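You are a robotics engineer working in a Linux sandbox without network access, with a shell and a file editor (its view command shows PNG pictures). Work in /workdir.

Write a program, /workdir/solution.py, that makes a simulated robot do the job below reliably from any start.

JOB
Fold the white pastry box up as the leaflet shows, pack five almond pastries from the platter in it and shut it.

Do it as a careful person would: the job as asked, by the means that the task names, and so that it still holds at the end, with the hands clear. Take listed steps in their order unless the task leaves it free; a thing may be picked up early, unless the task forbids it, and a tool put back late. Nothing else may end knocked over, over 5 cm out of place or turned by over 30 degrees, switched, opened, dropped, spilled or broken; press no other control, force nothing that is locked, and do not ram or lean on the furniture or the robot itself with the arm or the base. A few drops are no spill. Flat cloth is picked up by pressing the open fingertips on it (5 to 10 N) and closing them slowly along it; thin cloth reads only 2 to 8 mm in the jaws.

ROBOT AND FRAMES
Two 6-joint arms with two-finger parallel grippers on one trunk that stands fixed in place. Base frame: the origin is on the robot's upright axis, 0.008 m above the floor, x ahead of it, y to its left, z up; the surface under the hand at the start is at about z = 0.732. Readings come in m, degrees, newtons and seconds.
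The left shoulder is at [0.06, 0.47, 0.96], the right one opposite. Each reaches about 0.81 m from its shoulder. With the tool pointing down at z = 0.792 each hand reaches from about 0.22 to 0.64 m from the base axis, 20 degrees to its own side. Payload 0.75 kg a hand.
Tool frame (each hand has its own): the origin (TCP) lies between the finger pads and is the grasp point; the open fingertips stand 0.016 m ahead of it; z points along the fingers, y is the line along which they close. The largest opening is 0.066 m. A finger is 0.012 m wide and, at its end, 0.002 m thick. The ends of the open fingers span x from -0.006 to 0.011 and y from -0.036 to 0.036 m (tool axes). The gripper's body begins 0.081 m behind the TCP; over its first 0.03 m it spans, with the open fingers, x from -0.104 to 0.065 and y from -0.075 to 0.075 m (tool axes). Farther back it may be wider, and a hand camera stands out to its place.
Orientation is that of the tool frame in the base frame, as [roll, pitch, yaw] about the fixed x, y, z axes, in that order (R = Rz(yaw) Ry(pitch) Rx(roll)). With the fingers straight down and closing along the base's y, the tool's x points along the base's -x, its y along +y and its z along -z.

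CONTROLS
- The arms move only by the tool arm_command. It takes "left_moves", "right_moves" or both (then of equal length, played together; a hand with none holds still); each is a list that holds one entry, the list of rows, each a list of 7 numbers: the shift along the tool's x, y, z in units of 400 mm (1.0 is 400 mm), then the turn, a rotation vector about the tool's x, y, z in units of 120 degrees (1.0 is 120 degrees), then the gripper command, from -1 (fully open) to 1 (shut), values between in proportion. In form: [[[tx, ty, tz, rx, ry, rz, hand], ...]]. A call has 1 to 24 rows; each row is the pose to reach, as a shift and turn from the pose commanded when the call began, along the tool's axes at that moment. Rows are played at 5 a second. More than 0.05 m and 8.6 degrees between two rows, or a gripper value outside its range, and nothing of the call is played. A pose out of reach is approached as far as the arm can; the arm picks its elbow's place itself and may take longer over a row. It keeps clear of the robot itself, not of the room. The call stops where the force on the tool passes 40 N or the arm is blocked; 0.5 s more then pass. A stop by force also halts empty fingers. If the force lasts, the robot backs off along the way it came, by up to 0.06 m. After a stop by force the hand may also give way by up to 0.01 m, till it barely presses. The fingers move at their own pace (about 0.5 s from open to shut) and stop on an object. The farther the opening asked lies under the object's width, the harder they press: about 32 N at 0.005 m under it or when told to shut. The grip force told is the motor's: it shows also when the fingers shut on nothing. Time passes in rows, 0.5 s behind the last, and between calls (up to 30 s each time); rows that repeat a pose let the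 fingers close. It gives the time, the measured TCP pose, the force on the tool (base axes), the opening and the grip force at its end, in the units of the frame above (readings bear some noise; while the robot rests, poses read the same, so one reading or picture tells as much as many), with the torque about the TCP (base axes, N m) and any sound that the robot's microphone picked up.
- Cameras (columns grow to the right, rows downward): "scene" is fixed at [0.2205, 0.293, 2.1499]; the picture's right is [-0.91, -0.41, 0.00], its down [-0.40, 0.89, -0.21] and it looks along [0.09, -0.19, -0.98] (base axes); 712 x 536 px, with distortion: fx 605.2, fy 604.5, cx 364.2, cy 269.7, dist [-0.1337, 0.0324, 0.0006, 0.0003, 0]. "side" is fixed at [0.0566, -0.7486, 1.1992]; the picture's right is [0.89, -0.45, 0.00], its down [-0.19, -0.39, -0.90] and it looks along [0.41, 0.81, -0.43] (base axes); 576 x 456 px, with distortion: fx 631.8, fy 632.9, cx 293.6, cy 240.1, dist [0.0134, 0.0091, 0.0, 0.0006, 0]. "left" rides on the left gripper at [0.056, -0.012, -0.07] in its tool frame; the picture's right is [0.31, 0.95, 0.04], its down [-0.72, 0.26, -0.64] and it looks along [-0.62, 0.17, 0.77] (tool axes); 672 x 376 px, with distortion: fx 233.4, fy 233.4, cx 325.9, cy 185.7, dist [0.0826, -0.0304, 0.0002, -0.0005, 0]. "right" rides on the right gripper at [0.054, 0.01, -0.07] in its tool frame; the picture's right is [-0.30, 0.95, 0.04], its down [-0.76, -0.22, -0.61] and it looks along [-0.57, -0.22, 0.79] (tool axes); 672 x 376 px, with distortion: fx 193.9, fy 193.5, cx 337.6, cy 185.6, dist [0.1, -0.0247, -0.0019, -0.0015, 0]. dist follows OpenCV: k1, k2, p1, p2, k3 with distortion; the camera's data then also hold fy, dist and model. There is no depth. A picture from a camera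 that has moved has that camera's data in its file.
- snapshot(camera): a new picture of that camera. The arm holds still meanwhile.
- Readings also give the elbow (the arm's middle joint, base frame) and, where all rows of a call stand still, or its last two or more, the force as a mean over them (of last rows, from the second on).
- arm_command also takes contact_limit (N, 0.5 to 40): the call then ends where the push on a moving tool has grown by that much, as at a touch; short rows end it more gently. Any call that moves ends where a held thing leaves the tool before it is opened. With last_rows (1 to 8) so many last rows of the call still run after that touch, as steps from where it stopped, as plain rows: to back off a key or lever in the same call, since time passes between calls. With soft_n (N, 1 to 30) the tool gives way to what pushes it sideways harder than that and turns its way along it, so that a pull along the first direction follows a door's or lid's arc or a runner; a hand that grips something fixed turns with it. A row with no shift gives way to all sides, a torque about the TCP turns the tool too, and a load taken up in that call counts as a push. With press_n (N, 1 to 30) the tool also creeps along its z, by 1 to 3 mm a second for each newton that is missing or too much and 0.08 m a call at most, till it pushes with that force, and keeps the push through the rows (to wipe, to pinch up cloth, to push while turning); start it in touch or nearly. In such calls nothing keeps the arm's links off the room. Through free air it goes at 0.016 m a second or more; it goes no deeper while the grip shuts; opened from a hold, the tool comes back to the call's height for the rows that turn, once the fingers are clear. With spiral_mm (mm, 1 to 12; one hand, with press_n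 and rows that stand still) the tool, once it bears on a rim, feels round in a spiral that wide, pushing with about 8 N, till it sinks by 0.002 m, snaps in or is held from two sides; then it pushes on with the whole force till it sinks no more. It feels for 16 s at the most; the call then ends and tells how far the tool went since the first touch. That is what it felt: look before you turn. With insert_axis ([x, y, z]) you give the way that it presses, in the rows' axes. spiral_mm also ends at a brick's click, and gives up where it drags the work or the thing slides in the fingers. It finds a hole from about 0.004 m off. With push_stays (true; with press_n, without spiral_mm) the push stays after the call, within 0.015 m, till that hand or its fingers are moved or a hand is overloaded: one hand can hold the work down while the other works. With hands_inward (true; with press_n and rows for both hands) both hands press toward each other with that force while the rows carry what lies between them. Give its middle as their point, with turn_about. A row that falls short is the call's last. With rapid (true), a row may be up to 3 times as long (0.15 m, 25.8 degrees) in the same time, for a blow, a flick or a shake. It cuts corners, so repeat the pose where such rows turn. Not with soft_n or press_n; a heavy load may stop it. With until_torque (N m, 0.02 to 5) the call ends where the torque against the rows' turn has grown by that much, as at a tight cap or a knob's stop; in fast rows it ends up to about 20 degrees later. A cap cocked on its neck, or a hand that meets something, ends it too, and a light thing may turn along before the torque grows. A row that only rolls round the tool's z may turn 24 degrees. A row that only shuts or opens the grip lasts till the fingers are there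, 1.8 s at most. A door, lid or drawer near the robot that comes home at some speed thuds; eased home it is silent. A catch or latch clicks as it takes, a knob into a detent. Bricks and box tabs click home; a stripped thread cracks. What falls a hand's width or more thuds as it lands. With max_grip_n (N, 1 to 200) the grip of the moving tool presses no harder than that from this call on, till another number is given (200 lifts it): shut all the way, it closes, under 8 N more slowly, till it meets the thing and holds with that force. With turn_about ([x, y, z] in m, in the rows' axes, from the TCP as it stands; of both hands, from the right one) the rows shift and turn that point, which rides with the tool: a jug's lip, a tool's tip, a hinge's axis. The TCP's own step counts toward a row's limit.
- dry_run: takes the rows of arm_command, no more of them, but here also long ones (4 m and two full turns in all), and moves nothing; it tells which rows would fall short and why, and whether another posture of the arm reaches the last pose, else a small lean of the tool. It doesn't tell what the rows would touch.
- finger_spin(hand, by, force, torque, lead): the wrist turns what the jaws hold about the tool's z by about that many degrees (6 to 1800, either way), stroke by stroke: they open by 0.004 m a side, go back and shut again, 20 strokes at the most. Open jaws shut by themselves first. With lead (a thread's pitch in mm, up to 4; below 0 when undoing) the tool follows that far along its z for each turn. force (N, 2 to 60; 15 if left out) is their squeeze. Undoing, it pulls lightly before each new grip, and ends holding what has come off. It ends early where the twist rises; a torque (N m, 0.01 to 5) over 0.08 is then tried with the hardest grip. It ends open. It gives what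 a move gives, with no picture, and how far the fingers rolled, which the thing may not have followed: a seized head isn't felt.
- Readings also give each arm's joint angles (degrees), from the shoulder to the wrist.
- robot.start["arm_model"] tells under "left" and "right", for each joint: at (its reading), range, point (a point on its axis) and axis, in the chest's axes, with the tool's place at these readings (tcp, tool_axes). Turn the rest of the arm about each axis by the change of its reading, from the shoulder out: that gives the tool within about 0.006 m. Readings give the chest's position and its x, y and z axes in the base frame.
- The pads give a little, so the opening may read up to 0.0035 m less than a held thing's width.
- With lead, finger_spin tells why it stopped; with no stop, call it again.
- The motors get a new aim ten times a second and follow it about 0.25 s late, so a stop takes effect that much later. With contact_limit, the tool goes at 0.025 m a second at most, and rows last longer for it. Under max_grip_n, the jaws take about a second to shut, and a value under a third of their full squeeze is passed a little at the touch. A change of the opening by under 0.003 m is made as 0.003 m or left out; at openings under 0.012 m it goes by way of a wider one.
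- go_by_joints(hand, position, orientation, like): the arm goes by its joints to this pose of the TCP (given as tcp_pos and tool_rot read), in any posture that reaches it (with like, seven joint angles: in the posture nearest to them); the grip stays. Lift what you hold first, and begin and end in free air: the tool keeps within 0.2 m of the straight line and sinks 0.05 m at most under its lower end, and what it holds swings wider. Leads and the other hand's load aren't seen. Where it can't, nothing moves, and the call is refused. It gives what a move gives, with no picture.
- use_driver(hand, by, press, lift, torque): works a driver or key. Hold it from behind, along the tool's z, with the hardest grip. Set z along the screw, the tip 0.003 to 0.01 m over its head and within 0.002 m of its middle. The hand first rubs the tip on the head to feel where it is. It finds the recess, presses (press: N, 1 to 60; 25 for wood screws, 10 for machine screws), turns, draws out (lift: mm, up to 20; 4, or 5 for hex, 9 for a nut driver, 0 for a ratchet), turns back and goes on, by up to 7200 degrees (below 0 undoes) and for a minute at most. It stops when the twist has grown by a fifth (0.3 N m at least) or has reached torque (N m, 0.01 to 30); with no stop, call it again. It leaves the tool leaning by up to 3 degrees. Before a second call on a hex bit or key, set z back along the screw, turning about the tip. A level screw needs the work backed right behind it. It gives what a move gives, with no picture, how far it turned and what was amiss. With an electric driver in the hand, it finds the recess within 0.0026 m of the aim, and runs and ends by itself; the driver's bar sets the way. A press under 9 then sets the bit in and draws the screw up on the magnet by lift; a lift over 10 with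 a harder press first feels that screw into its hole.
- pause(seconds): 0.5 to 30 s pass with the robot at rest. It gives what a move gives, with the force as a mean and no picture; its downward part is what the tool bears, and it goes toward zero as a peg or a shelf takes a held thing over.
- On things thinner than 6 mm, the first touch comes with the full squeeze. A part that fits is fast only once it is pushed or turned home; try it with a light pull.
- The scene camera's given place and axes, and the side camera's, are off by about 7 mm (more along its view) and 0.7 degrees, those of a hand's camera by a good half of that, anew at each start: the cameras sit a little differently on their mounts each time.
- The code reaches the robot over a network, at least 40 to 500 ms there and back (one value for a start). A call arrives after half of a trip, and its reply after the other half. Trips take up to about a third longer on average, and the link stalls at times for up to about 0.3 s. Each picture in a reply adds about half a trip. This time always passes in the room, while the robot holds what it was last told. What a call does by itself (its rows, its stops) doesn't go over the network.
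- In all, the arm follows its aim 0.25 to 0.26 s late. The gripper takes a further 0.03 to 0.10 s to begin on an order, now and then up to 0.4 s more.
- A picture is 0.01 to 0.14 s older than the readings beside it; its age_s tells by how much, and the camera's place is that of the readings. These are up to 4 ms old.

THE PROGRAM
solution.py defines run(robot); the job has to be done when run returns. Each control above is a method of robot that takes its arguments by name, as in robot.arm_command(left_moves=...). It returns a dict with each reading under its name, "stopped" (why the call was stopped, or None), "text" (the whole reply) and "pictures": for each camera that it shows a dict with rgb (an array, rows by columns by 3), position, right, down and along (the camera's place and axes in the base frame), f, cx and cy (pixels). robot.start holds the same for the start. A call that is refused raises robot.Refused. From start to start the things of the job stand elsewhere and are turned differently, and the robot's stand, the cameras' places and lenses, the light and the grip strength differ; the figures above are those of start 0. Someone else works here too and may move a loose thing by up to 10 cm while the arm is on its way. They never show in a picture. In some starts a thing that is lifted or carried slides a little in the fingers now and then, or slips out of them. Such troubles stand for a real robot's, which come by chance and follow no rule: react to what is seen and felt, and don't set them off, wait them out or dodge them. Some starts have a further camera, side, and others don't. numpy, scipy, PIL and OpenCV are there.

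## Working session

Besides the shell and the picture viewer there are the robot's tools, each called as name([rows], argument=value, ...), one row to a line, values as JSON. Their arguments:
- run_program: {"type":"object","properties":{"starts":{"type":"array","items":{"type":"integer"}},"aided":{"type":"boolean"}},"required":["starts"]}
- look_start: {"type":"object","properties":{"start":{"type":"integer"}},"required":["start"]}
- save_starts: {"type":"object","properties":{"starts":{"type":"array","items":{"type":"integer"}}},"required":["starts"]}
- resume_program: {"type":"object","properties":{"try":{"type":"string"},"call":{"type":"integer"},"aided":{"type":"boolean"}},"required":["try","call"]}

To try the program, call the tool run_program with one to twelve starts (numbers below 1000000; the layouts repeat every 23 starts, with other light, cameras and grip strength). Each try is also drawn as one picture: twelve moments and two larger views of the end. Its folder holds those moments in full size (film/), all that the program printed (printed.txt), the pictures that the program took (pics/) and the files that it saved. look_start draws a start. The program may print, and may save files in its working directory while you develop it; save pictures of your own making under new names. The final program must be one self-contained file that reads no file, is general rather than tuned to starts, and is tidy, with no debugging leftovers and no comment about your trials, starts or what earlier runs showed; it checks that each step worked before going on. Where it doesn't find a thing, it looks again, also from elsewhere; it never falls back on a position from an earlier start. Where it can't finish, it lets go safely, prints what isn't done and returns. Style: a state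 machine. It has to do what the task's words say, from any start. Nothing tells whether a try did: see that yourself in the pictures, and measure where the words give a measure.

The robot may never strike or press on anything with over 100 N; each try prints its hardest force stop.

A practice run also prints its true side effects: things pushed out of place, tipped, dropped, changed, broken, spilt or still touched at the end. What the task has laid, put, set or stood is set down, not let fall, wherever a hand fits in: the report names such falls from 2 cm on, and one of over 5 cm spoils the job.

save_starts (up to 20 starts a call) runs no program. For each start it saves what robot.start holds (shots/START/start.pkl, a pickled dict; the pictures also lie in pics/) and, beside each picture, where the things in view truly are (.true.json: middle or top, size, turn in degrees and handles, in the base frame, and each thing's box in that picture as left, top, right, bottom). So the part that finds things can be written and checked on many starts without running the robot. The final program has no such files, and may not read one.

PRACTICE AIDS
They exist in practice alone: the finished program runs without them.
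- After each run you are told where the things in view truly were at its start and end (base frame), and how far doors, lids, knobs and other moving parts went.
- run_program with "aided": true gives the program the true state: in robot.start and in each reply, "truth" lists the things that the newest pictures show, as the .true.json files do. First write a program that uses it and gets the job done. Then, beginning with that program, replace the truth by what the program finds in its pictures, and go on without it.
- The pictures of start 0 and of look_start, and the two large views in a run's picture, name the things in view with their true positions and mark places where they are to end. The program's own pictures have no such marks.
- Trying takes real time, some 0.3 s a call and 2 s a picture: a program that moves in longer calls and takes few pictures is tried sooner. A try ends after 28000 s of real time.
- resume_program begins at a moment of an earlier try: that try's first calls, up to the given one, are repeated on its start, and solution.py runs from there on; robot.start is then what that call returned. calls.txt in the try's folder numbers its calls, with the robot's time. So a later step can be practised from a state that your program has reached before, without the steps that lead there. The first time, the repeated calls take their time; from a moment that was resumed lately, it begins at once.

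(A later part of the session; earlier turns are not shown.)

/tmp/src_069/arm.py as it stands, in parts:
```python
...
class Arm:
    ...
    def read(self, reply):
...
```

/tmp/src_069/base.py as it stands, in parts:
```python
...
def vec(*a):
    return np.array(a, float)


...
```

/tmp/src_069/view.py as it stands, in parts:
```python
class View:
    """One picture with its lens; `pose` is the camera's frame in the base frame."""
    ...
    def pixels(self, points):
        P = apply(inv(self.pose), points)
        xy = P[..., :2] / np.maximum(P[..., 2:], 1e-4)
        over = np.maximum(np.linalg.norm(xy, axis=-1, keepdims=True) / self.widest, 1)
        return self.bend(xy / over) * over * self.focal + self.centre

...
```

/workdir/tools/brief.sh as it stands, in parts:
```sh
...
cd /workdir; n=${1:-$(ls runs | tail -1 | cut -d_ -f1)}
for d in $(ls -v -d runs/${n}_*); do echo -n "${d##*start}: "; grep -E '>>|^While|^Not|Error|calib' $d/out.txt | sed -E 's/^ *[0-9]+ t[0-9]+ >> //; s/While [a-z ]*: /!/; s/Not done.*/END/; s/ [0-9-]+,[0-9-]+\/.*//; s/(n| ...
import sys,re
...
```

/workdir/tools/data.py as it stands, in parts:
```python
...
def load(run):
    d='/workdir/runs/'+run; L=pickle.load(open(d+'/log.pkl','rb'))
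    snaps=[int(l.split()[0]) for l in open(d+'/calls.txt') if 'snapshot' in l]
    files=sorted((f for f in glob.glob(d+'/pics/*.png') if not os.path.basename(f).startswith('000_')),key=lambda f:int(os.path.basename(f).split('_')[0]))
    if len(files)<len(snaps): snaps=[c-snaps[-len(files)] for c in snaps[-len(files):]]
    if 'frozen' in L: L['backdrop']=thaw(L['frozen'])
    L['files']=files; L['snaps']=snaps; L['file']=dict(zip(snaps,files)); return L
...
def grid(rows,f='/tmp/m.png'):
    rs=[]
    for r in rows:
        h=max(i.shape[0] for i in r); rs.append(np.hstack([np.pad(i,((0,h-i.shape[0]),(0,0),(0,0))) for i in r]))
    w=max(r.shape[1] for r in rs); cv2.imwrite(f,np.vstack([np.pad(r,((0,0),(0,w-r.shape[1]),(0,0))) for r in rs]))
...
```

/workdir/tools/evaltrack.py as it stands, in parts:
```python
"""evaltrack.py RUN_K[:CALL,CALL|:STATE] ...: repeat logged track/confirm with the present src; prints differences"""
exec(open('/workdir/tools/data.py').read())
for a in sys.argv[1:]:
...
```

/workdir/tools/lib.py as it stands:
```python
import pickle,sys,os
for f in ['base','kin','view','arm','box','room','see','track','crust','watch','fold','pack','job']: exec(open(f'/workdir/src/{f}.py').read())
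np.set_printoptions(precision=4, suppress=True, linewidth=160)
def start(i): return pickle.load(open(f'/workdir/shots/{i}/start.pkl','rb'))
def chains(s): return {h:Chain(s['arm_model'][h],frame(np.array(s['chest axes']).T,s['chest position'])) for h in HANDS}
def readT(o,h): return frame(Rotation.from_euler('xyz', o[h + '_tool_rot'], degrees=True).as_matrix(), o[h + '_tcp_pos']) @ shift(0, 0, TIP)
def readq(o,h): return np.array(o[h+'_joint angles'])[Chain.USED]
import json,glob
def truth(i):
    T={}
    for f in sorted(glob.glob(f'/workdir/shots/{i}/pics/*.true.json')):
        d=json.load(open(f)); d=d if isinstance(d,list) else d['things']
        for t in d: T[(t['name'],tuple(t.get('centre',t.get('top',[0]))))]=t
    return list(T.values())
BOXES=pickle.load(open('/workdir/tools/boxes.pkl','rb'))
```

run_program(starts=[12,13,14,15,16,17,18,19,20,21,22], aided=false)

```text
start 12: the program ran to its end; ended at 1682 s after 727 calls; force stops 0; side effects: none; picture: runs/069_start12/film.png
truly, at the start (base frame, m): white pastry box middle [0.369, 0.103, 0.747], turned 9.0 degrees; almond pastry middle [0.47, -0.23, 0.761], turned 87.0 degrees; white pastry box inside top [0.368, 0.105, 0.749], turned 9.0 degrees; almond pastry middle [0.529, -0.21, 0.761], turned -78.0 degrees; almond pastry middle [0.34, -0.235, 0.761], turned -82.0 degrees; almond pastry middle [0.394, -0.228, 0.761], turned -76.0 degrees; almond pastry middle [0.591, -0.154, 0.761], turned 109.0 degrees; white pastry box front wall middle [0.387, -0.012, 0.747], turned to -0.0 degrees (shut 90.0, open 0.0); white pastry box wall top middle [0.392, -0.039, 0.747], turned to -0.0 degrees (shut 90.0, open 0.0); white pastry box inner wall middle [0.396, -0.066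, 0.747], turned to -0.0 degrees (shut 90.0, open 0.0); white pastry box left front ear middle [0.253, -0.035, 0.747], turned to -0.0 degrees (shut 90.0, open 0.0); white pastry box left side middle [0.234, 0.081, 0.747], turned to 0.0 degrees (shut 90.0, open 0.0); platter middle [0.463, -0.215, 0.751], turned 109.0 degrees; white pastry box right front ear middle [0.522, 0.009, 0.747], turned to -0.0 degrees (shut 90.0, open 0.0); white pastry box right side middle [0.503, 0.125, 0.747], turned to 0.0 degrees (shut 90.0, open 0.0); white pastry box back wall middle [0.35, 0.218, 0.747], turned to -0.0 degrees (shut 90.0, open 0.0)
truly, at the end (base frame, m): white pastry box middle [0.371, 0.073, 0.747], turned 7.0 degrees; almond pastry middle [0.369, 0.135, 0.761], turned -174.0 degrees; white pastry box inside top [0.371, 0.075, 0.749], turned 7.0 degrees; almond pastry middle [0.44, 0.064, 0.761], turned -82.0 degrees; almond pastry middle [0.395, 0.058, 0.761], turned 97.0 degrees; almond pastry middle [0.351, 0.054, 0.761], turned -83.0 degrees; almond pastry middle [0.307, 0.046, 0.761], turned -82.0 degrees
truly, parts that move: white pastry box front wall turns from 90 (shut) to 0 (open) degrees: -0 at the start, -0.7 to 90.6 on the way, 89.4 at the end; white pastry box wall top turns from 90 (shut) to 0 (open) degrees: -0 at the start, -0.1 to 108 on the way, 93.2 at the end; white pastry box inner wall turns from 90 (shut) to 0 (open) degrees: -0 at the start, -0 to 109.2 on the way, 85.9 at the end; white pastry box left front ear turns from 90 (shut) to 0 (open) degrees: -0 at the start, -72.2 to 149.6 on the way, 89.6 at the end; white pastry box left side turns from 90 (shut) to 0 (open) degrees: 0 at the start, 0 to 160.4 on the way, 90.6 at the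 end; white pastry box right front ear turns from 90 (shut) to 0 (open) degrees: -0 at the start, -71.1 to 139.8 on the way, 89.6 at the end; white pastry box right side turns from 90 (shut) to 0 (open) degrees: 0 at the start, -0.1 to 160.1 on the way, 90.3 at the end; white pastry box back wall turns from 90 (shut) to 0 (open) degrees: -0 at the start, -5.8 to 90.5 on the way, 87.6 at the end

start 13: the program ran to its end; ended at 1990 s after 971 calls; force stops 1, the hardest at 40 N; side effects: pillow broken; picture: runs/069_start13/film.png
truly, at the start (base frame, m): white pastry box middle [0.453, 0.077, 0.746], turned -7.0 degrees; almond pastry middle [0.339, -0.287, 0.762], turned -101.0 degrees; white pastry box inside top [0.453, 0.079, 0.748], turned -7.0 degrees; almond pastry middle [0.288, -0.258, 0.762], turned -114.0 degrees; almond pastry middle [0.237, -0.21, 0.762], turned 69.0 degrees; almond pastry middle [0.408, -0.314, 0.762], turned -127.0 degrees; almond pastry middle [0.448, -0.344, 0.762], turned 57.0 degrees; platter middle [0.351, -0.282, 0.75], turned -118.0 degrees; white pastry box left front ear middle [0.303, -0.022, 0.746], turned to -0.0 degrees (shut 90.0, open 0.0); white pastry box left side middle [0.318, 0.095, 0.746], turned to 0.0 degrees (shut 90.0, open 0.0); white pastry box front wall middle [0.438, -0.038, 0.746], turned to -0.0 degrees (shut 90.0, open 0.0); white pastry box wall top middle [0.434, -0.066, 0.746], turned to -0.0 degrees (shut 90.0, open 0.0); white pastry box inner wall middle [0.431, -0.093, 0.746], turned to -0.0 degrees (shut 90.0, open 0.0); white pastry box left back ear middle [0.333, 0.209, 0.746], turned to 0.0 degrees (shut 90.0, open 0.0); white pastry box back wall middle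 [0.468, 0.192, 0.746], turned to -0.0 degrees (shut 90.0, open 0.0); white pastry box right front ear middle [0.573, -0.057, 0.746], turned to -0.0 degrees (shut 90.0, open 0.0)
truly, at the end (base frame, m): white pastry box middle [0.497, -0.137, 0.746], turned 17.0 degrees; almond pastry middle [0.479, -0.086, 0.761], turned 19.0 degrees; white pastry box inside top [0.497, -0.136, 0.748], turned 17.0 degrees; almond pastry middle [0.588, -0.131, 0.761], turned -73.0 degrees; almond pastry middle [0.558, -0.147, 0.755], turned 107.0 degrees; almond pastry middle [0.474, -0.175, 0.761], turned -75.0 degrees; almond pastry middle [0.432, -0.179, 0.761], turned -74.0 degrees
truly, parts that move: white pastry box left front ear turns from 90 (shut) to 0 (open) degrees: -0 at the start, -71.1 to 149.4 on the way, 89.6 at the end; white pastry box left side turns from 90 (shut) to 0 (open) degrees: 0 at the start, -0.2 to 160 on the way, 89.1 at the end; white pastry box front wall turns from 90 (shut) to 0 (open) degrees: -0 at the start, -1 to 90.6 on the way, 89.4 at the end; white pastry box wall top turns from 90 (shut) to 0 (open) degrees: -0 at the start, -0.1 to 103.2 on the way, 89.8 at the end; white pastry box inner wall turns from 90 (shut) to 0 (open) degrees: -0 at the start, -0 to 110.1 on the way, 89.4 at the end; white pastry box left back ear turns from 90 (shut) to 0 (open) degrees: 0 at the start, -71.5 to 152.9 on the way, 91.1 at the end; white pastry box back wall turns from 90 (shut) to 0 (open) degrees: -0 at the start, -3 to 91.3 on the way, 90.9 at the end; white pastry box right front ear turns from 90 (shut) to 0 (open) degrees: -0 at the start, -74.4 to 146 on the way, 89.6 at the end

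start 14: the program ran to its end; ended at 2074 s after 833 calls; force stops 0; side effects: none; picture: runs/069_start14/film.png
truly, at the start (base frame, m): white pastry box middle [0.35, 0.287, 0.748], turned -15.0 degrees; almond pastry middle [0.38, -0.118, 0.762], turned 101.0 degrees; white pastry box inside top [0.35, 0.288, 0.749], turned -15.0 degrees; almond pastry middle [0.544, -0.006, 0.762], turned 121.0 degrees; almond pastry middle [0.329, -0.16, 0.762], turned 126.0 degrees; almond pastry middle [0.498, -0.061, 0.762], turned 106.0 degrees; almond pastry middle [0.442, -0.069, 0.762], turned 113.0 degrees; white pastry box wall top middle [0.313, 0.147, 0.748], turned to -0.0 degrees (shut 90.0, open 0.0); white pastry box front wall middle [0.32, 0.174, 0.748], turned to -0.0 degrees (shut 90.0, open 0.0); white pastry box inner wall middle [0.305, 0.121, 0.748], turned to -0.0 degrees (shut 90.0, open 0.0); platter middle [0.437, -0.078, 0.752], turned -60.0 degrees; white pastry box right front ear middle [0.451, 0.138, 0.748], turned to -0.0 degrees (shut 90.0, open 0.0); white pastry box left front ear middle [0.188, 0.208, 0.748], turned to -0.0 degrees (shut 90.0, open 0.0); white pastry box right side middle [0.481, 0.252, 0.748], turned to 0.0 degrees (shut 90.0, open 0.0); white pastry box left side middle [0.218, 0.322, 0.748], turned to 0.0 degrees (shut 90.0, open 0.0); white pastry box back wall middle [0.379, 0.399, 0.748], turned to -0.0 degrees (shut 90.0, open 0.0)
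truly, at the end (base frame, m): white pastry box middle [0.343, 0.105, 0.748], turned 8.0 degrees; almond pastry middle [0.33, 0.159, 0.761], turned 8.0 degrees; white pastry box inside top [0.343, 0.107, 0.749], turned 8.0 degrees; almond pastry middle [0.41, 0.099, 0.761], turned 97.0 degrees; almond pastry middle [0.368, 0.085, 0.761], turned 99.0 degrees; almond pastry middle [0.325, 0.079, 0.761], turned 100.0 degrees; almond pastry middle [0.279, 0.074, 0.761], turned 97.0 degrees
truly, parts that move: white pastry box wall top turns from 90 (shut) to 0 (open) degrees: -0 at the start, -0.1 to 103.2 on the way, 90.7 at the end; white pastry box front wall turns from 90 (shut) to 0 (open) degrees: -0 at the start, -1 to 90.5 on the way, 89.4 at the end; white pastry box inner wall turns from 90 (shut) to 0 (open) degrees: -0 at the start, -0 to 109.6 on the way, 88.4 at the end; white pastry box right front ear turns from 90 (shut) to 0 (open) degrees: -0 at the start, -54.2 to 148 on the way, 89.6 at the end; white pastry box left front ear turns from 90 (shut) to 0 (open) degrees: -0 at the start, -70.5 to 151.3 on the way, 89.6 at the end; white pastry box right side turns from 90 (shut) to 0 (open) degrees: 0 at the start, 0 to 155.3 on the way, 89.6 at the end; white pastry box left side turns from 90 (shut) to 0 (open) degrees: 0 at the start, 0 to 159.8 on the way, 90.3 at the end; white pastry box back wall turns from 90 (shut) to 0 (open) degrees: -0 at the start, -3.1 to 90.5 on the way, 87.5 at the end

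start 15: the program ran to its end; ended at 1500 s after 720 calls; force stops 0; side effects: none; picture: runs/069_start15/film.png
truly, at the start (base frame, m): white pastry box middle [0.456, 0.142, 0.741], turned -11.0 degrees; almond pastry middle [0.567, -0.183, 0.755], turned 116.0 degrees; white pastry box inside top [0.456, 0.144, 0.742], turned -11.0 degrees; almond pastry middle [0.441, -0.192, 0.755], turned -89.0 degrees; almond pastry middle [0.499, -0.201, 0.755], turned 101.0 degrees; almond pastry middle [0.387, -0.221, 0.755], turned 89.0 degrees; almond pastry middle [0.329, -0.232, 0.755], turned 100.0 degrees; platter middle [0.444, -0.201, 0.744], turned -78.0 degrees; white pastry box left front ear middle [0.299, 0.053, 0.741], turned to -0.0 degrees (shut 90.0, open 0.0); white pastry box left side middle [0.322, 0.168, 0.741], turned to 0.0 degrees (shut 90.0, open 0.0); white pastry box inner wall middle [0.422, -0.026, 0.741], turned to -0.0 degrees (shut 90.0, open 0.0); white pastry box front wall middle [0.433, 0.028, 0.741], turned to -0.0 degrees (shut 90.0, open 0.0); white pastry box wall top middle [0.428, 0.0, 0.741], turned to -0.0 degrees (shut 90.0, open 0.0); white pastry box left back ear middle [0.345, 0.282, 0.741], turned to 0.0 degrees (shut 90.0, open 0.0); white pastry box right front ear middle [0.566, 0.0, 0.741], turned to -0.0 degrees (shut 90.0, open 0.0); white pastry box back wall middle [0.478, 0.256, 0.741], turned to -0.0 degrees (shut 90.0, open 0.0)
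truly, at the end (base frame, m): white pastry box middle [0.378, 0.071, 0.741], turned 5.0 degrees; almond pastry middle [0.371, 0.133, 0.754], turned -175.0 degrees; white pastry box inside top [0.378, 0.072, 0.742], turned 5.0 degrees; almond pastry middle [0.443, 0.064, 0.754], turned 96.0 degrees; almond pastry middle [0.4, 0.057, 0.754], turned -86.0 degrees; almond pastry middle [0.359, 0.051, 0.754], turned 94.0 degrees; almond pastry middle [0.314, 0.045, 0.754], turned 94.0 degrees
truly, parts that move: white pastry box left front ear turns from 90 (shut) to 0 (open) degrees: -0 at the start, -71.4 to 150.6 on the way, 89.6 at the end; white pastry box left side turns from 90 (shut) to 0 (open) degrees: 0 at the start, 0 to 160.1 on the way, 90.4 at the end; white pastry box inner wall turns from 90 (shut) to 0 (open) degrees: -0 at the start, -0 to 109.7 on the way, 87.8 at the end; white pastry box front wall turns from 90 (shut) to 0 (open) degrees: -0 at the start, -0.2 to 90.5 on the way, 89.4 at the end; white pastry box wall top turns from 90 (shut) to 0 (open) degrees: -0 at the start, -0.1 to 102.4 on the way, 91.4 at the end; white pastry box left back ear turns from 90 (shut) to 0 (open) degrees: 0 at the start, -71.8 to 149.3 on the way, 89.5 at the end; white pastry box right front ear turns from 90 (shut) to 0 (open) degrees: -0 at the start, -74.7 to 147.7 on the way, 89.6 at the end; white pastry box back wall turns from 90 (shut) to 0 (open) degrees: -0 at the start, -5.9 to 90.5 on the way, 87.5 at the end

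start 16: the program ran to its end; ended at 1763 s after 740 calls; force stops 0; side effects: none; picture: runs/069_start16/film.png
truly, at the start (base frame, m): white pastry box middle [0.352, 0.102, 0.744], turned 18.0 degrees; almond pastry middle [0.62, -0.256, 0.759], turned 110.0 degrees; white pastry box inside top [0.352, 0.104, 0.746], turned 18.0 degrees; almond pastry middle [0.478, -0.279, 0.759], turned -75.0 degrees; almond pastry middle [0.533, -0.27, 0.759], turned -81.0 degrees; almond pastry middle [0.345, -0.296, 0.759], turned -101.0 degrees; almond pastry middle [0.424, -0.28, 0.759], turned 101.0 degrees; platter middle [0.477, -0.267, 0.748], turned -81.0 degrees; white pastry box left front ear middle [0.259, -0.052, 0.744], turned to -0.0 degrees (shut 90.0, open 0.0); white pastry box left side middle [0.223, 0.06, 0.744], turned to 0.0 degrees (shut 90.0, open 0.0); white pastry box front wall middle [0.388, -0.009, 0.744], turned to -0.0 degrees (shut 90.0, open 0.0); white pastry box wall top middle [0.397, -0.035, 0.744], turned to -0.0 degrees (shut 90.0, open 0.0); white pastry box inner wall middle [0.405, -0.061, 0.744], turned to -0.0 degrees (shut 90.0, open 0.0); white pastry box left back ear middle [0.187, 0.17, 0.744], turned to 0.0 degrees (shut 90.0, open 0.0); white pastry box back wall middle [0.316, 0.212, 0.744], turned to -0.0 degrees (shut 90.0, open 0.0); white pastry box right front ear middle [0.518, 0.032, 0.744], turned to -0.0 degrees (shut 90.0, open 0.0)
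truly, at the end (base frame, m): white pastry box middle [0.369, 0.062, 0.744], turned 6.0 degrees; almond pastry middle [0.358, 0.12, 0.758], turned -173.0 degrees; white pastry box inside top [0.368, 0.064, 0.746], turned 6.0 degrees; almond pastry middle [0.437, 0.05, 0.758], turned -83.0 degrees; almond pastry middle [0.395, 0.047, 0.758], turned -81.0 degrees; almond pastry middle [0.35, 0.038, 0.758], turned 95.0 degrees; almond pastry middle [0.303, 0.036, 0.758], turned -84.0 degrees
truly, parts that move: white pastry box left front ear turns from 90 (shut) to 0 (open) degrees: -0 at the start, -73.4 to 147.8 on the way, 89.6 at the end; white pastry box left side turns from 90 (shut) to 0 (open) degrees: 0 at the start, 0 to 160.7 on the way, 90.3 at the end; white pastry box front wall turns from 90 (shut) to 0 (open) degrees: -0 at the start, -0.7 to 90.6 on the way, 89.4 at the end; white pastry box wall top turns from 90 (shut) to 0 (open) degrees: -0 at the start, -0.1 to 103.2 on the way, 89.9 at the end; white pastry box inner wall turns from 90 (shut) to 0 (open) degrees: -0 at the start, -0 to 111.1 on the way, 89.2 at the end; white pastry box left back ear turns from 90 (shut) to 0 (open) degrees: 0 at the start, -73.8 to 150.1 on the way, 89.5 at the end; white pastry box back wall turns from 90 (shut) to 0 (open) degrees: -0 at the start, -2.9 to 90.5 on the way, 87.5 at the end; white pastry box right front ear turns from 90 (shut) to 0 (open) degrees: -0 at the start, -74.5 to 141.6 on the way, 89.6 at the end

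start 17: the program ran to its end; ended at 1506 s after 718 calls; force stops 0; side effects: none; picture: runs/069_start17/film.png
truly, at the start (base frame, m): white pastry box middle [0.444, 0.079, 0.743], turned 10.0 degrees; almond pastry middle [0.351, -0.305, 0.759], turned 76.0 degrees; white pastry box inside top [0.444, 0.081, 0.745], turned 10.0 degrees; almond pastry middle [0.498, -0.27, 0.759], turned -120.0 degrees; almond pastry middle [0.434, -0.288, 0.759], turned -115.0 degrees; almond pastry middle [0.561, -0.288, 0.759], turned 56.0 degrees; almond pastry middle [0.288, -0.29, 0.759], turned 90.0 degrees; platter middle [0.426, -0.294, 0.747], turned -92.0 degrees; white pastry box left front ear middle [0.332, -0.061, 0.743], turned to -0.0 degrees (shut 90.0, open 0.0); white pastry box left side middle [0.31, 0.055, 0.743], turned to 0.0 degrees (shut 90.0, open 0.0); white pastry box front wall middle [0.465, -0.035, 0.743], turned to -0.0 degrees (shut 90.0, open 0.0); white pastry box wall top middle [0.47, -0.063, 0.743], turned to -0.0 degrees (shut 90.0, open 0.0); white pastry box inner wall middle [0.475, -0.09, 0.743], turned to -0.0 degrees (shut 90.0, open 0.0); white pastry box left back ear middle [0.29, 0.168, 0.743], turned to 0.0 degrees (shut 90.0, open 0.0); white pastry box back wall middle [0.424, 0.193, 0.743], turned to -0.0 degrees (shut 90.0, open 0.0); white pastry box right front ear middle [0.599, -0.012, 0.743], turned to -0.0 degrees (shut 90.0, open 0.0)
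truly, at the end (base frame, m): white pastry box middle [0.348, 0.066, 0.743], turned -2.0 degrees; almond pastry middle [0.346, 0.129, 0.757], turned -2.0 degrees; white pastry box inside top [0.348, 0.068, 0.745], turned -2.0 degrees; almond pastry middle [0.41, 0.042, 0.757], turned 88.0 degrees; almond pastry middle [0.364, 0.046, 0.757], turned -93.0 degrees; almond pastry middle [0.321, 0.048, 0.757], turned 87.0 degrees; almond pastry middle [0.277, 0.053, 0.757], turned 87.0 degrees
truly, parts that move: white pastry box left front ear turns from 90 (shut) to 0 (open) degrees: -0 at the start, -73.5 to 152.2 on the way, 89.6 at the end; white pastry box left side turns from 90 (shut) to 0 (open) degrees: 0 at the start, 0 to 160.8 on the way, 89.5 at the end; white pastry box front wall turns from 90 (shut) to 0 (open) degrees: -0 at the start, -1.2 to 90.6 on the way, 89.4 at the end; white pastry box wall top turns from 90 (shut) to 0 (open) degrees: -0 at the start, -0.1 to 104.1 on the way, 90.5 at the end; white pastry box inner wall turns from 90 (shut) to 0 (open) degrees: -0 at the start, -0 to 110.8 on the way, 88.7 at the end; white pastry box left back ear turns from 90 (shut) to 0 (open) degrees: 0 at the start, -73.8 to 150 on the way, 89.5 at the end; white pastry box back wall turns from 90 (shut) to 0 (open) degrees: -0 at the start, -2 to 90.5 on the way, 87.5 at the end; white pastry box right front ear turns from 90 (shut) to 0 (open) degrees: -0 at the start, -74.8 to 141.3 on the way, 89.6 at the end

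start 18: the program ran to its end; ended at 1760 s after 756 calls; force stops 0; side effects: none; picture: runs/069_start18/film.png
truly, at the start (base frame, m): white pastry box middle [0.409, 0.113, 0.747], turned -14.0 degrees; almond pastry middle [0.436, -0.316, 0.761], turned -26.0 degrees; white pastry box inside top [0.41, 0.114, 0.748], turned -14.0 degrees; almond pastry middle [0.484, -0.206, 0.761], turned -40.0 degrees; almond pastry middle [0.471, -0.267, 0.761], turned -46.0 degrees; almond pastry middle [0.342, -0.409, 0.761], turned -29.0 degrees; almond pastry middle [0.392, -0.385, 0.761], turned -32.0 degrees; white pastry box front wall middle [0.381, 0.0, 0.747], turned to -0.0 degrees (shut 90.0, open 0.0); white pastry box wall top middle [0.374, -0.027, 0.747], turned to -0.0 degrees (shut 90.0, open 0.0); white pastry box inner wall middle [0.367, -0.054, 0.747], turned to -0.0 degrees (shut 90.0, open 0.0); white pastry box left front ear middle [0.248, 0.032, 0.747], turned to -0.0 degrees (shut 90.0, open 0.0); white pastry box right front ear middle [0.512, -0.035, 0.747], turned to -0.0 degrees (shut 90.0, open 0.0); white pastry box left side middle [0.277, 0.146, 0.747], turned to 0.0 degrees (shut 90.0, open 0.0); platter middle [0.422, -0.322, 0.751], turned 143.0 degrees; white pastry box right side middle [0.541, 0.079, 0.747], turned to 0.0 degrees (shut 90.0, open 0.0); white pastry box back wall middle [0.438, 0.225, 0.747], turned to -0.0 degrees (shut 90.0, open 0.0)
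truly, at the end (base frame, m): white pastry box middle [0.354, 0.074, 0.747], turned 4.0 degrees; almond pastry middle [0.345, 0.135, 0.76], turned 5.0 degrees; white pastry box inside top [0.354, 0.076, 0.748], turned 4.0 degrees; almond pastry middle [0.42, 0.062, 0.76], turned -86.0 degrees; almond pastry middle [0.376, 0.053, 0.76], turned -87.0 degrees; almond pastry middle [0.332, 0.049, 0.76], turned -87.0 degrees; almond pastry middle [0.291, 0.042, 0.76], turned -86.0 degrees
truly, parts that move: white pastry box front wall turns from 90 (shut) to 0 (open) degrees: -0 at the start, -2.3 to 90.6 on the way, 89.4 at the end; white pastry box wall top turns from 90 (shut) to 0 (open) degrees: -0 at the start, -0.1 to 102.7 on the way, 91.6 at the end; white pastry box inner wall turns from 90 (shut) to 0 (open) degrees: -0 at the start, -0 to 112.2 on the way, 87.6 at the end; white pastry box left front ear turns from 90 (shut) to 0 (open) degrees: -0 at the start, -70.7 to 152.7 on the way, 89.6 at the end; white pastry box right front ear turns from 90 (shut) to 0 (open) degrees: -0 at the start, -72 to 142 on the way, 89.6 at the end; white pastry box left side turns from 90 (shut) to 0 (open) degrees: 0 at the start, -0.1 to 160 on the way, 90.2 at the end; white pastry box right side turns from 90 (shut) to 0 (open) degrees: 0 at the start, 0 to 160.6 on the way, 90.4 at the end; white pastry box back wall turns from 90 (shut) to 0 (open) degrees: -0 at the start, -2.4 to 90.5 on the way, 87.5 at the end

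start 19: the program ran to its end; ended at 1428 s after 571 calls; force stops 0; side effects: none; picture: runs/069_start19/film.png
truly, at the start (base frame, m): white pastry box middle [0.445, 0.16, 0.738], turned 14.0 degrees; almond pastry middle [0.419, -0.33, 0.751], turned -33.0 degrees; white pastry box inside top [0.445, 0.162, 0.739], turned 14.0 degrees; almond pastry middle [0.427, -0.274, 0.751], turned 154.0 degrees; almond pastry middle [0.452, -0.204, 0.751], turned -15.0 degrees; almond pastry middle [0.468, -0.116, 0.751], turned 165.0 degrees; almond pastry middle [0.381, -0.387, 0.751], turned 145.0 degrees; white pastry box left side middle [0.313, 0.127, 0.738], turned to 0.0 degrees (shut 90.0, open 0.0); white pastry box left front ear middle [0.342, 0.013, 0.738], turned to -0.0 degrees (shut 90.0, open 0.0); white pastry box front wall middle [0.474, 0.048, 0.738], turned to -0.0 degrees (shut 90.0, open 0.0); white pastry box wall top middle [0.481, 0.021, 0.738], turned to -0.0 degrees (shut 90.0, open 0.0); white pastry box inner wall middle [0.487, -0.006, 0.738], turned to -0.0 degrees (shut 90.0, open 0.0); platter middle [0.426, -0.263, 0.741], turned 166.0 degrees; white pastry box left back ear middle [0.285, 0.239, 0.738], turned to 0.0 degrees (shut 90.0, open 0.0); white pastry box back wall middle [0.416, 0.273, 0.738], turned to -0.0 degrees (shut 90.0, open 0.0); white pastry box right side middle [0.577, 0.194, 0.738], turned to 0.0 degrees (shut 90.0, open 0.0)
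truly, at the end (base frame, m): white pastry box middle [0.363, 0.073, 0.738], turned 5.0 degrees; almond pastry middle [0.419, -0.33, 0.751], turned -33.0 degrees; white pastry box inside top [0.363, 0.075, 0.739], turned 5.0 degrees; almond pastry middle [0.427, -0.274, 0.751], turned 154.0 degrees; almond pastry middle [0.452, -0.204, 0.751], turned -15.0 degrees; almond pastry middle [0.468, -0.116, 0.751], turned 165.0 degrees; almond pastry middle [0.381, -0.387, 0.751], turned 145.0 degrees
truly, parts that move: white pastry box left side turns from 90 (shut) to 0 (open) degrees: 0 at the start, 0 to 161.1 on the way, 90.2 at the end; white pastry box left front ear turns from 90 (shut) to 0 (open) degrees: -0 at the start, -74.4 to 151.9 on the way, 89.6 at the end; white pastry box front wall turns from 90 (shut) to 0 (open) degrees: -0 at the start, -1.2 to 90.5 on the way, 89.4 at the end; white pastry box wall top turns from 90 (shut) to 0 (open) degrees: -0 at the start, -0.1 to 106.1 on the way, 92.9 at the end; white pastry box inner wall turns from 90 (shut) to 0 (open) degrees: -0 at the start, -0 to 109.2 on the way, 86.2 at the end; white pastry box left back ear turns from 90 (shut) to 0 (open) degrees: 0 at the start, -74.8 to 152.5 on the way, 90 at the end; white pastry box back wall turns from 90 (shut) to 0 (open) degrees: -0 at the start, -6.7 to 90.5 on the way, 41.7 at the end; white pastry box right side turns from 90 (shut) to 0 (open) degrees: 0 at the start, 0 to 160.4 on the way, 90.4 at the end

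start 20: the program ran to its end; ended at 8 s after 7 calls; force stops 0; side effects: none; picture: runs/069_start20/film.png
truly, at the start (base frame, m): white pastry box middle [0.322, 0.291, 0.751], turned -157.0 degrees; almond pastry middle [0.56, -0.183, 0.766], turned -86.0 degrees; white pastry box inside top [0.323, 0.289, 0.753], turned -157.0 degrees; almond pastry middle [0.676, -0.175, 0.766], turned -102.0 degrees; almond pastry middle [0.485, -0.204, 0.766], turned -91.0 degrees; almond pastry middle [0.61, -0.199, 0.766], turned 93.0 degrees; almond pastry middle [0.422, -0.214, 0.766], turned -78.0 degrees; white pastry box right back ear middle [0.242, 0.131, 0.751], turned to 0.0 degrees (shut 90.0, open 0.0); white pastry box right lid wing middle [0.295, 0.029, 0.751], turned to 0.0 degrees (shut 90.0, open 0.0); white pastry box back wall middle [0.367, 0.184, 0.751], turned to -0.0 degrees (shut 90.0, open 0.0); white pastry box lid middle [0.41, 0.081, 0.751], turned to 0.0 degrees (shut 90.0, open 0.0); white pastry box right side middle [0.197, 0.238, 0.751], turned to 0.0 degrees (shut 90.0, open 0.0); white pastry box lid flap middle [0.452, -0.017, 0.751], turned to 0.0 degrees (shut 90.0, open 0.0); white pastry box left back ear middle [0.492, 0.237, 0.751], turned to 0.0 degrees (shut 90.0, open 0.0); white pastry box left lid wing middle [0.528, 0.128, 0.751], turned to 0.0 degrees (shut 90.0, open 0.0); white pastry box right front ear middle [0.151, 0.346, 0.751], turned to -0.0 degrees (shut 90.0, open 0.0)
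truly, at the end (base frame, m): white pastry box middle [0.322, 0.291, 0.751], turned -157.0 degrees; almond pastry middle [0.56, -0.183, 0.766], turned -86.0 degrees; white pastry box inside top [0.323, 0.289, 0.753], turned -157.0 degrees; almond pastry middle [0.676, -0.175, 0.766], turned -102.0 degrees; almond pastry middle [0.485, -0.204, 0.766], turned -91.0 degrees; almond pastry middle [0.61, -0.199, 0.766], turned 93.0 degrees; almond pastry middle [0.422, -0.214, 0.766], turned -78.0 degrees; white pastry box inner wall middle [0.255, 0.449, 0.751], turned to -0.0 degrees (shut 90.0, open 0.0)
truly, parts that move: white pastry box right back ear turns from 90 (shut) to 0 (open) degrees: 0 at the start, 0 to 0 on the way, 0 at the end; white pastry box right lid wing turns from 90 (shut) to 0 (open) degrees: 0 at the start, 0 to 0 on the way, 0 at the end; white pastry box back wall turns from 90 (shut) to 0 (open) degrees: -0 at the start, -0 to -0 on the way, -0 at the end; white pastry box lid turns from 90 (shut) to 0 (open) degrees: 0 at the start, 0 to 0 on the way, 0 at the end; white pastry box right side turns from 90 (shut) to 0 (open) degrees: 0 at the start, 0 to 0 on the way, 0 at the end; white pastry box lid flap turns from 90 (shut) to 0 (open) degrees: 0 at the start, 0 to 0 on the way, 0 at the end; white pastry box left back ear turns from 90 (shut) to 0 (open) degrees: 0 at the start, 0 to 0 on the way, 0 at the end; white pastry box left lid wing turns from 90 (shut) to 0 (open) degrees: 0 at the start, 0 to 0 on the way, 0 at the end

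start 21: the program ran to its end; ended at 1563 s after 736 calls; force stops 0; side effects: none; picture: runs/069_start21/film.png
truly, at the start (base frame, m): white pastry box middle [0.403, 0.124, 0.748], turned -11.0 degrees; almond pastry middle [0.278, -0.223, 0.762], turned 69.0 degrees; white pastry box inside top [0.404, 0.126, 0.75], turned -11.0 degrees; almond pastry middle [0.391, -0.234, 0.762], turned -111.0 degrees; almond pastry middle [0.336, -0.215, 0.762], turned 73.0 degrees; almond pastry middle [0.518, -0.28, 0.762], turned 66.0 degrees; almond pastry middle [0.479, -0.239, 0.762], turned -116.0 degrees; white pastry box left front ear middle [0.247, 0.035, 0.748], turned to -0.0 degrees (shut 90.0, open 0.0); white pastry box left side middle [0.27, 0.15, 0.748], turned to 0.0 degrees (shut 90.0, open 0.0); white pastry box front wall middle [0.381, 0.01, 0.748], turned to -0.0 degrees (shut 90.0, open 0.0); white pastry box wall top middle [0.376, -0.018, 0.748], turned to -0.0 degrees (shut 90.0, open 0.0); white pastry box inner wall middle [0.37, -0.044, 0.748], turned to -0.0 degrees (shut 90.0, open 0.0); platter middle [0.409, -0.231, 0.752], turned -104.0 degrees; white pastry box left back ear middle [0.292, 0.264, 0.748], turned to 0.0 degrees (shut 90.0, open 0.0); white pastry box back wall middle [0.426, 0.238, 0.748], turned to -0.0 degrees (shut 90.0, open 0.0); white pastry box right front ear middle [0.514, -0.018, 0.748], turned to -0.0 degrees (shut 90.0, open 0.0)
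truly, at the end (base frame, m): white pastry box middle [0.351, 0.078, 0.748], turned 5.0 degrees; almond pastry middle [0.345, 0.141, 0.761], turned 5.0 degrees; white pastry box inside top [0.351, 0.079, 0.75], turned 5.0 degrees; almond pastry middle [0.417, 0.065, 0.761], turned 94.0 degrees; almond pastry middle [0.373, 0.059, 0.761], turned 95.0 degrees; almond pastry middle [0.329, 0.058, 0.761], turned 95.0 degrees; almond pastry middle [0.286, 0.051, 0.761], turned -85.0 degrees
truly, parts that move: white pastry box left front ear turns from 90 (shut) to 0 (open) degrees: -0 at the start, -70.1 to 150.1 on the way, 89.6 at the end; white pastry box left side turns from 90 (shut) to 0 (open) degrees: 0 at the start, 0 to 159.8 on the way, 90.4 at the end; white pastry box front wall turns from 90 (shut) to 0 (open) degrees: -0 at the start, -0.6 to 90.5 on the way, 89.4 at the end; white pastry box wall top turns from 90 (shut) to 0 (open) degrees: -0 at the start, -0.1 to 107.7 on the way, 91.9 at the end; white pastry box inner wall turns from 90 (shut) to 0 (open) degrees: -0 at the start, -0 to 109.3 on the way, 87.3 at the end; white pastry box left back ear turns from 90 (shut) to 0 (open) degrees: 0 at the start, -70.4 to 151.6 on the way, 89.5 at the end; white pastry box back wall turns from 90 (shut) to 0 (open) degrees: -0 at the start, -3 to 90.5 on the way, 87.5 at the end; white pastry box right front ear turns from 90 (shut) to 0 (open) degrees: -0 at the start, -69 to 142.6 on the way, 89.6 at the end

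start 22: the program ran to its end; ended at 1692 s after 677 calls; force stops 1, the hardest at 40 N; side effects: none; picture: runs/069_start22/film.png
truly, at the start (base frame, m): white pastry box middle [0.423, 0.257, 0.745], turned 0.0 degrees; almond pastry middle [0.478, -0.097, 0.761], turned -77.0 degrees; white pastry box inside top [0.423, 0.259, 0.747], turned 0.0 degrees; almond pastry middle [0.405, -0.11, 0.761], turned -40.0 degrees; almond pastry middle [0.604, -0.071, 0.761], turned -92.0 degrees; almond pastry middle [0.537, -0.07, 0.761], turned -76.0 degrees; almond pastry middle [0.332, -0.133, 0.761], turned 109.0 degrees; white pastry box left front ear middle [0.287, 0.14, 0.745], turned to -0.0 degrees (shut 90.0, open 0.0); white pastry box front wall middle [0.423, 0.141, 0.745], turned to -0.0 degrees (shut 90.0, open 0.0); white pastry box wall top middle [0.423, 0.113, 0.745], turned to -0.0 degrees (shut 90.0, open 0.0); white pastry box inner wall middle [0.423, 0.086, 0.745], turned to -0.0 degrees (shut 90.0, open 0.0); white pastry box left side middle [0.287, 0.258, 0.745], turned to 0.0 degrees (shut 90.0, open 0.0); white pastry box left back ear middle [0.288, 0.373, 0.745], turned to 0.0 degrees (shut 90.0, open 0.0); white pastry box right front ear middle [0.559, 0.139, 0.745], turned to -0.0 degrees (shut 90.0, open 0.0); white pastry box back wall middle [0.424, 0.373, 0.745], turned to -0.0 degrees (shut 90.0, open 0.0); white pastry box right side middle [0.56, 0.257, 0.745], turned to 0.0 degrees (shut 90.0, open 0.0)
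truly, at the end (base frame, m): white pastry box middle [0.489, -0.113, 0.777], turned 6.0 degrees; almond pastry middle [0.494, -0.117, 0.761], turned -80.0 degrees; white pastry box inside top [0.489, -0.111, 0.779], turned 6.0 degrees; almond pastry middle [0.433, -0.136, 0.761], turned -31.0 degrees; almond pastry middle [0.621, -0.076, 0.761], turned -100.0 degrees; almond pastry middle [0.586, -0.084, 0.761], turned -100.0 degrees; almond pastry middle [0.331, -0.133, 0.761], turned 108.0 degrees
truly, parts that move: white pastry box left front ear turns from 90 (shut) to 0 (open) degrees: -0 at the start, -73.6 to 152.4 on the way, 89.6 at the end; white pastry box front wall turns from 90 (shut) to 0 (open) degrees: -0 at the start, -0.7 to 90.5 on the way, 89.4 at the end; white pastry box wall top turns from 90 (shut) to 0 (open) degrees: -0 at the start, -0.1 to 101.2 on the way, 91.3 at the end; white pastry box inner wall turns from 90 (shut) to 0 (open) degrees: -0 at the start, -0 to 110.3 on the way, 87.9 at the end; white pastry box left side turns from 90 (shut) to 0 (open) degrees: 0 at the start, -0.1 to 160.8 on the way, 91.5 at the end; white pastry box left back ear turns from 90 (shut) to 0 (open) degrees: 0 at the start, -74 to 151.5 on the way, 85.5 at the end; white pastry box right front ear turns from 90 (shut) to 0 (open) degrees: -0 at the start, -74.9 to 147.9 on the way, 89.6 at the end; white pastry box back wall turns from 90 (shut) to 0 (open) degrees: -0 at the start, -2.9 to 4.3 on the way, -1.4 at the end
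```

```bash
cd /workdir; for k in 12 13 14 15 16 17 18 19 20 21 22; do echo "$k: $(grep -hE '^While|^Not|Error' runs/069_start$k/out.txt | cut -c7-90 | sed 's/row [0-9]*/row/; s/: the force.*//' | uniq -c | tr -s ' ' | tr '\n' ';')"; done
```

```text
12: 
13:  1 packing the pastries: the pastry is not between the fingers; 1 shutting the box: the box has been moved; 1 shutting the box: stopped in row (left hand); 10 shutting the box: the box has been moved; 1 ne: shutting the box;
14:  1 packing the pastries: the pastry is not where it was;
15:  1 packing the pastries: the pastry is not where it was;
16: 
17:  1 folding the wings and the flap: the left hand has no room;
18: 
19:  3 raising the lid: the box doesn't look as it should; 1 ne: raising the lid, packing the pastries, shutting the box;
20:  4 finding the flat box: the flat box is not to be seen; 1 ne: finding the flat box, folding the sides up, folding the ears in, raising the fro;
21:  1 folding the wings and the flap: the left hand has no room;
22:  1 locking the inner wall: stopped in row (right hand); 1 folding the wings and the flap: there is no room to fold the lid; 1 folding the wings and the flap: the box doesn't look as it should; 1 folding the wings and the flap: there is no room to fold the lid; 1 ne: folding the wings and the flap, raising the lid, packing the pastries, shutting ;
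```

```bash
cd /workdir; sed -n '/seat_front/,$p' runs/069_start22/out.txt | cut -c1-150 | head -48
```

```text
384 t862 >> seat_front
389 top l0,-84,51 e0,3,-1 F2,-1,13 g60/0  
390 top l0,-83,50 e0,3,-3 F13,-16,32 g60/0  
398 see m0.008 B371,120 17
398 t889 >> take_front 406,120/-5
401 pinch r-1,-91,2 e-1,-3,-5 F-2,-2,9 g8/27  
present 0.8 3 373,109,780 22,4,18
407 see m0.010 B376,99 16 ns=94
407 tipped r0,-87,3 e-2,-8,-3 F-6,-8,10 g8/27  
407 t912 >> fold_aloft far wing
410 shut l115,244,-1 e0,2,-1 F16,-2,-4 g2/27 r-1,-86,3 e-3,-7,-4 F-5,-8,9 g8/27  
411 top l97,242,0 e0,1,0 F1,0,5 g2/27 r-1,-86,3 e-3,-7,-4 F-5,-7,8 g9/28  
While folding the wings and the flap: there is no room to fold the lid
421 see m0.032 B424,-39 -18 ns=62 nbe=4 fbe=81 fw=76
421 t980 >> drag 450,-152/-14 near side
428 towed l-54,-61,37 e1,2,5 F-9,16,9 g2/27  
436 see m0.098 B450,-152 -14
While folding the wings and the flap: the box doesn't look as it should
447 see m0.053 B456,-146 -11 nbe=10
447 t1036 >> take_front 446,-148/-5
450 pinch r2,-88,11 e2,0,4 F-12,-7,15 g12/22  
present 0.8 1 411,-142,778 21,1,4
455 see m0.020 B398,-149 5 ns=74 nw=6 fs=95 fbe=91
455 tipped r9,-87,-2 e-3,-5,-4 F0,0,4 g8/25  
455 t1056 >> fold_aloft near wing
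458 shut l-116,243,15 e-2,2,-2 F-2,5,-5 g2/27 r9,-89,-1 e-2,-7,-4 F5,0,5 g9/26  
459 top l-101,240,15 e-3,-1,-1 F-16,15,0 g2/27 r8,-88,-2 e-3,-6,-4 F1,-1,3 g9/25  
present 0.8 1 441,-162,772 17,-2,-10
467 see m0.039 B422,-165 -7 nw=76 fw=86
467 tipped r7,-87,0 e-6,-3,-4 F9,3,0 g9/25  
467 t1088 >> fold_aloft flap
470 shut l3,326,24 e3,5,-2 F-2,6,-4 g2/18 r9,-91,1 e-4,-7,-4 F8,0,1 g9/26  
471 top l-1,307,28 e-1,-3,0 F-14,19,-3 g2/18 r9,-90,1 e-4,-7,-4 F1,1,1 g9/26  
While folding the wings and the flap: there is no room to fold the lid
481 see m0.036 B433,-177 -5 flap=54 ns=66 nw=70 fs=89 fw=80
481 t1122 >> press_over near wing
481 t1122 >> drag 428,-173/-1 near side
485 towed l-122,41,29 e-2,1,-3 F-6,12,5 g2/28  
492 see m0.048 B433,-164 -1 front=72 rim=10 inner=44 flap=69 fbe=102
492 t1145 >> press_over near wing
496 over l-81,243,15 e-7,3,-8 F-15,10,12 g3/12  
505 see m0.044 B449,-156 0 ns=71 fs=83
505 t1184 >> press_over near wing
509 over l-81,243,15 e-7,3,-9 F-17,11,11 g2/12  
517 see m0.036 B463,-146 1 rim=3 inner=37 back=-1 flap=77 fbe=111
517 t1224 >> press_over near wing
521 over l-84,242,10 e-10,1,1 F-24,15,22 g6/13  
529 see m0.040 B479,-141 2 fbe=106
```

```bash
cd /workdir; sed -n '411,428p' runs/069_start22/calls.txt | tr '\n' ';'; cat > tools/pics.py <<'E'
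"""pics.py RUN_K CALL,CALL,.. [scale] [per row]: raw pictures (scene cropped) -> /tmp/m.png"""
exec(open('/workdir/tools/data.py').read())
L=load(sys.argv[1].replace('_','_start')); s=float(sys.argv[3]) if len(sys.argv)>3 else .7; n=int(sys.argv[4]) if len(sys.argv)>4 else 3; ims=[]
for c in map(int,sys.argv[2].split(',')):
    f=L['file'][c]; im=cv2.imread(f)
    if 'scene' in f:
        j=json.load(open(f[:-4]+'.json')); j['rgb']=im; m=View(j).pixels(vec([.42,.05,.74]))[0].astype(int); o=np.maximum(0,m-(240,188)); im=im[o[1]:o[1]+376,o[0]:o[0]+480].copy()
    cv2.putText(im,str(c),(5,22),0,0.8,(0,255,0),2); ims.append(cv2.resize(im,None,fx=s,fy=s,interpolation=cv2.INTER_AREA))
grid([ims[k:k+n] for k in range(0,len(ims),n)])
E
python3 tools/pics.py 069_22 406,407,419,420,421,434 .7
```

```text
411 929.7 s arm_command;412 933.4 s pause;413 938.2 s arm_command;414 941.2 s go_by_joints;415 973.0 s arm_command;416 975.5 s arm_command;417 978.5 s go_by_joints;418 980.0 s arm_command;419 980.2 s snapshot;420 980.6 s snapshot;421 980.9 s snapshot;422 989.6 s go_by_joints;423 991.5 s go_by_joints;424 994.0 s go_by_joints;425 995.0 s go_by_joints;426 995.2 s snapshot;427 998.8 s arm_command;428 1002.9 s arm_command;
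```

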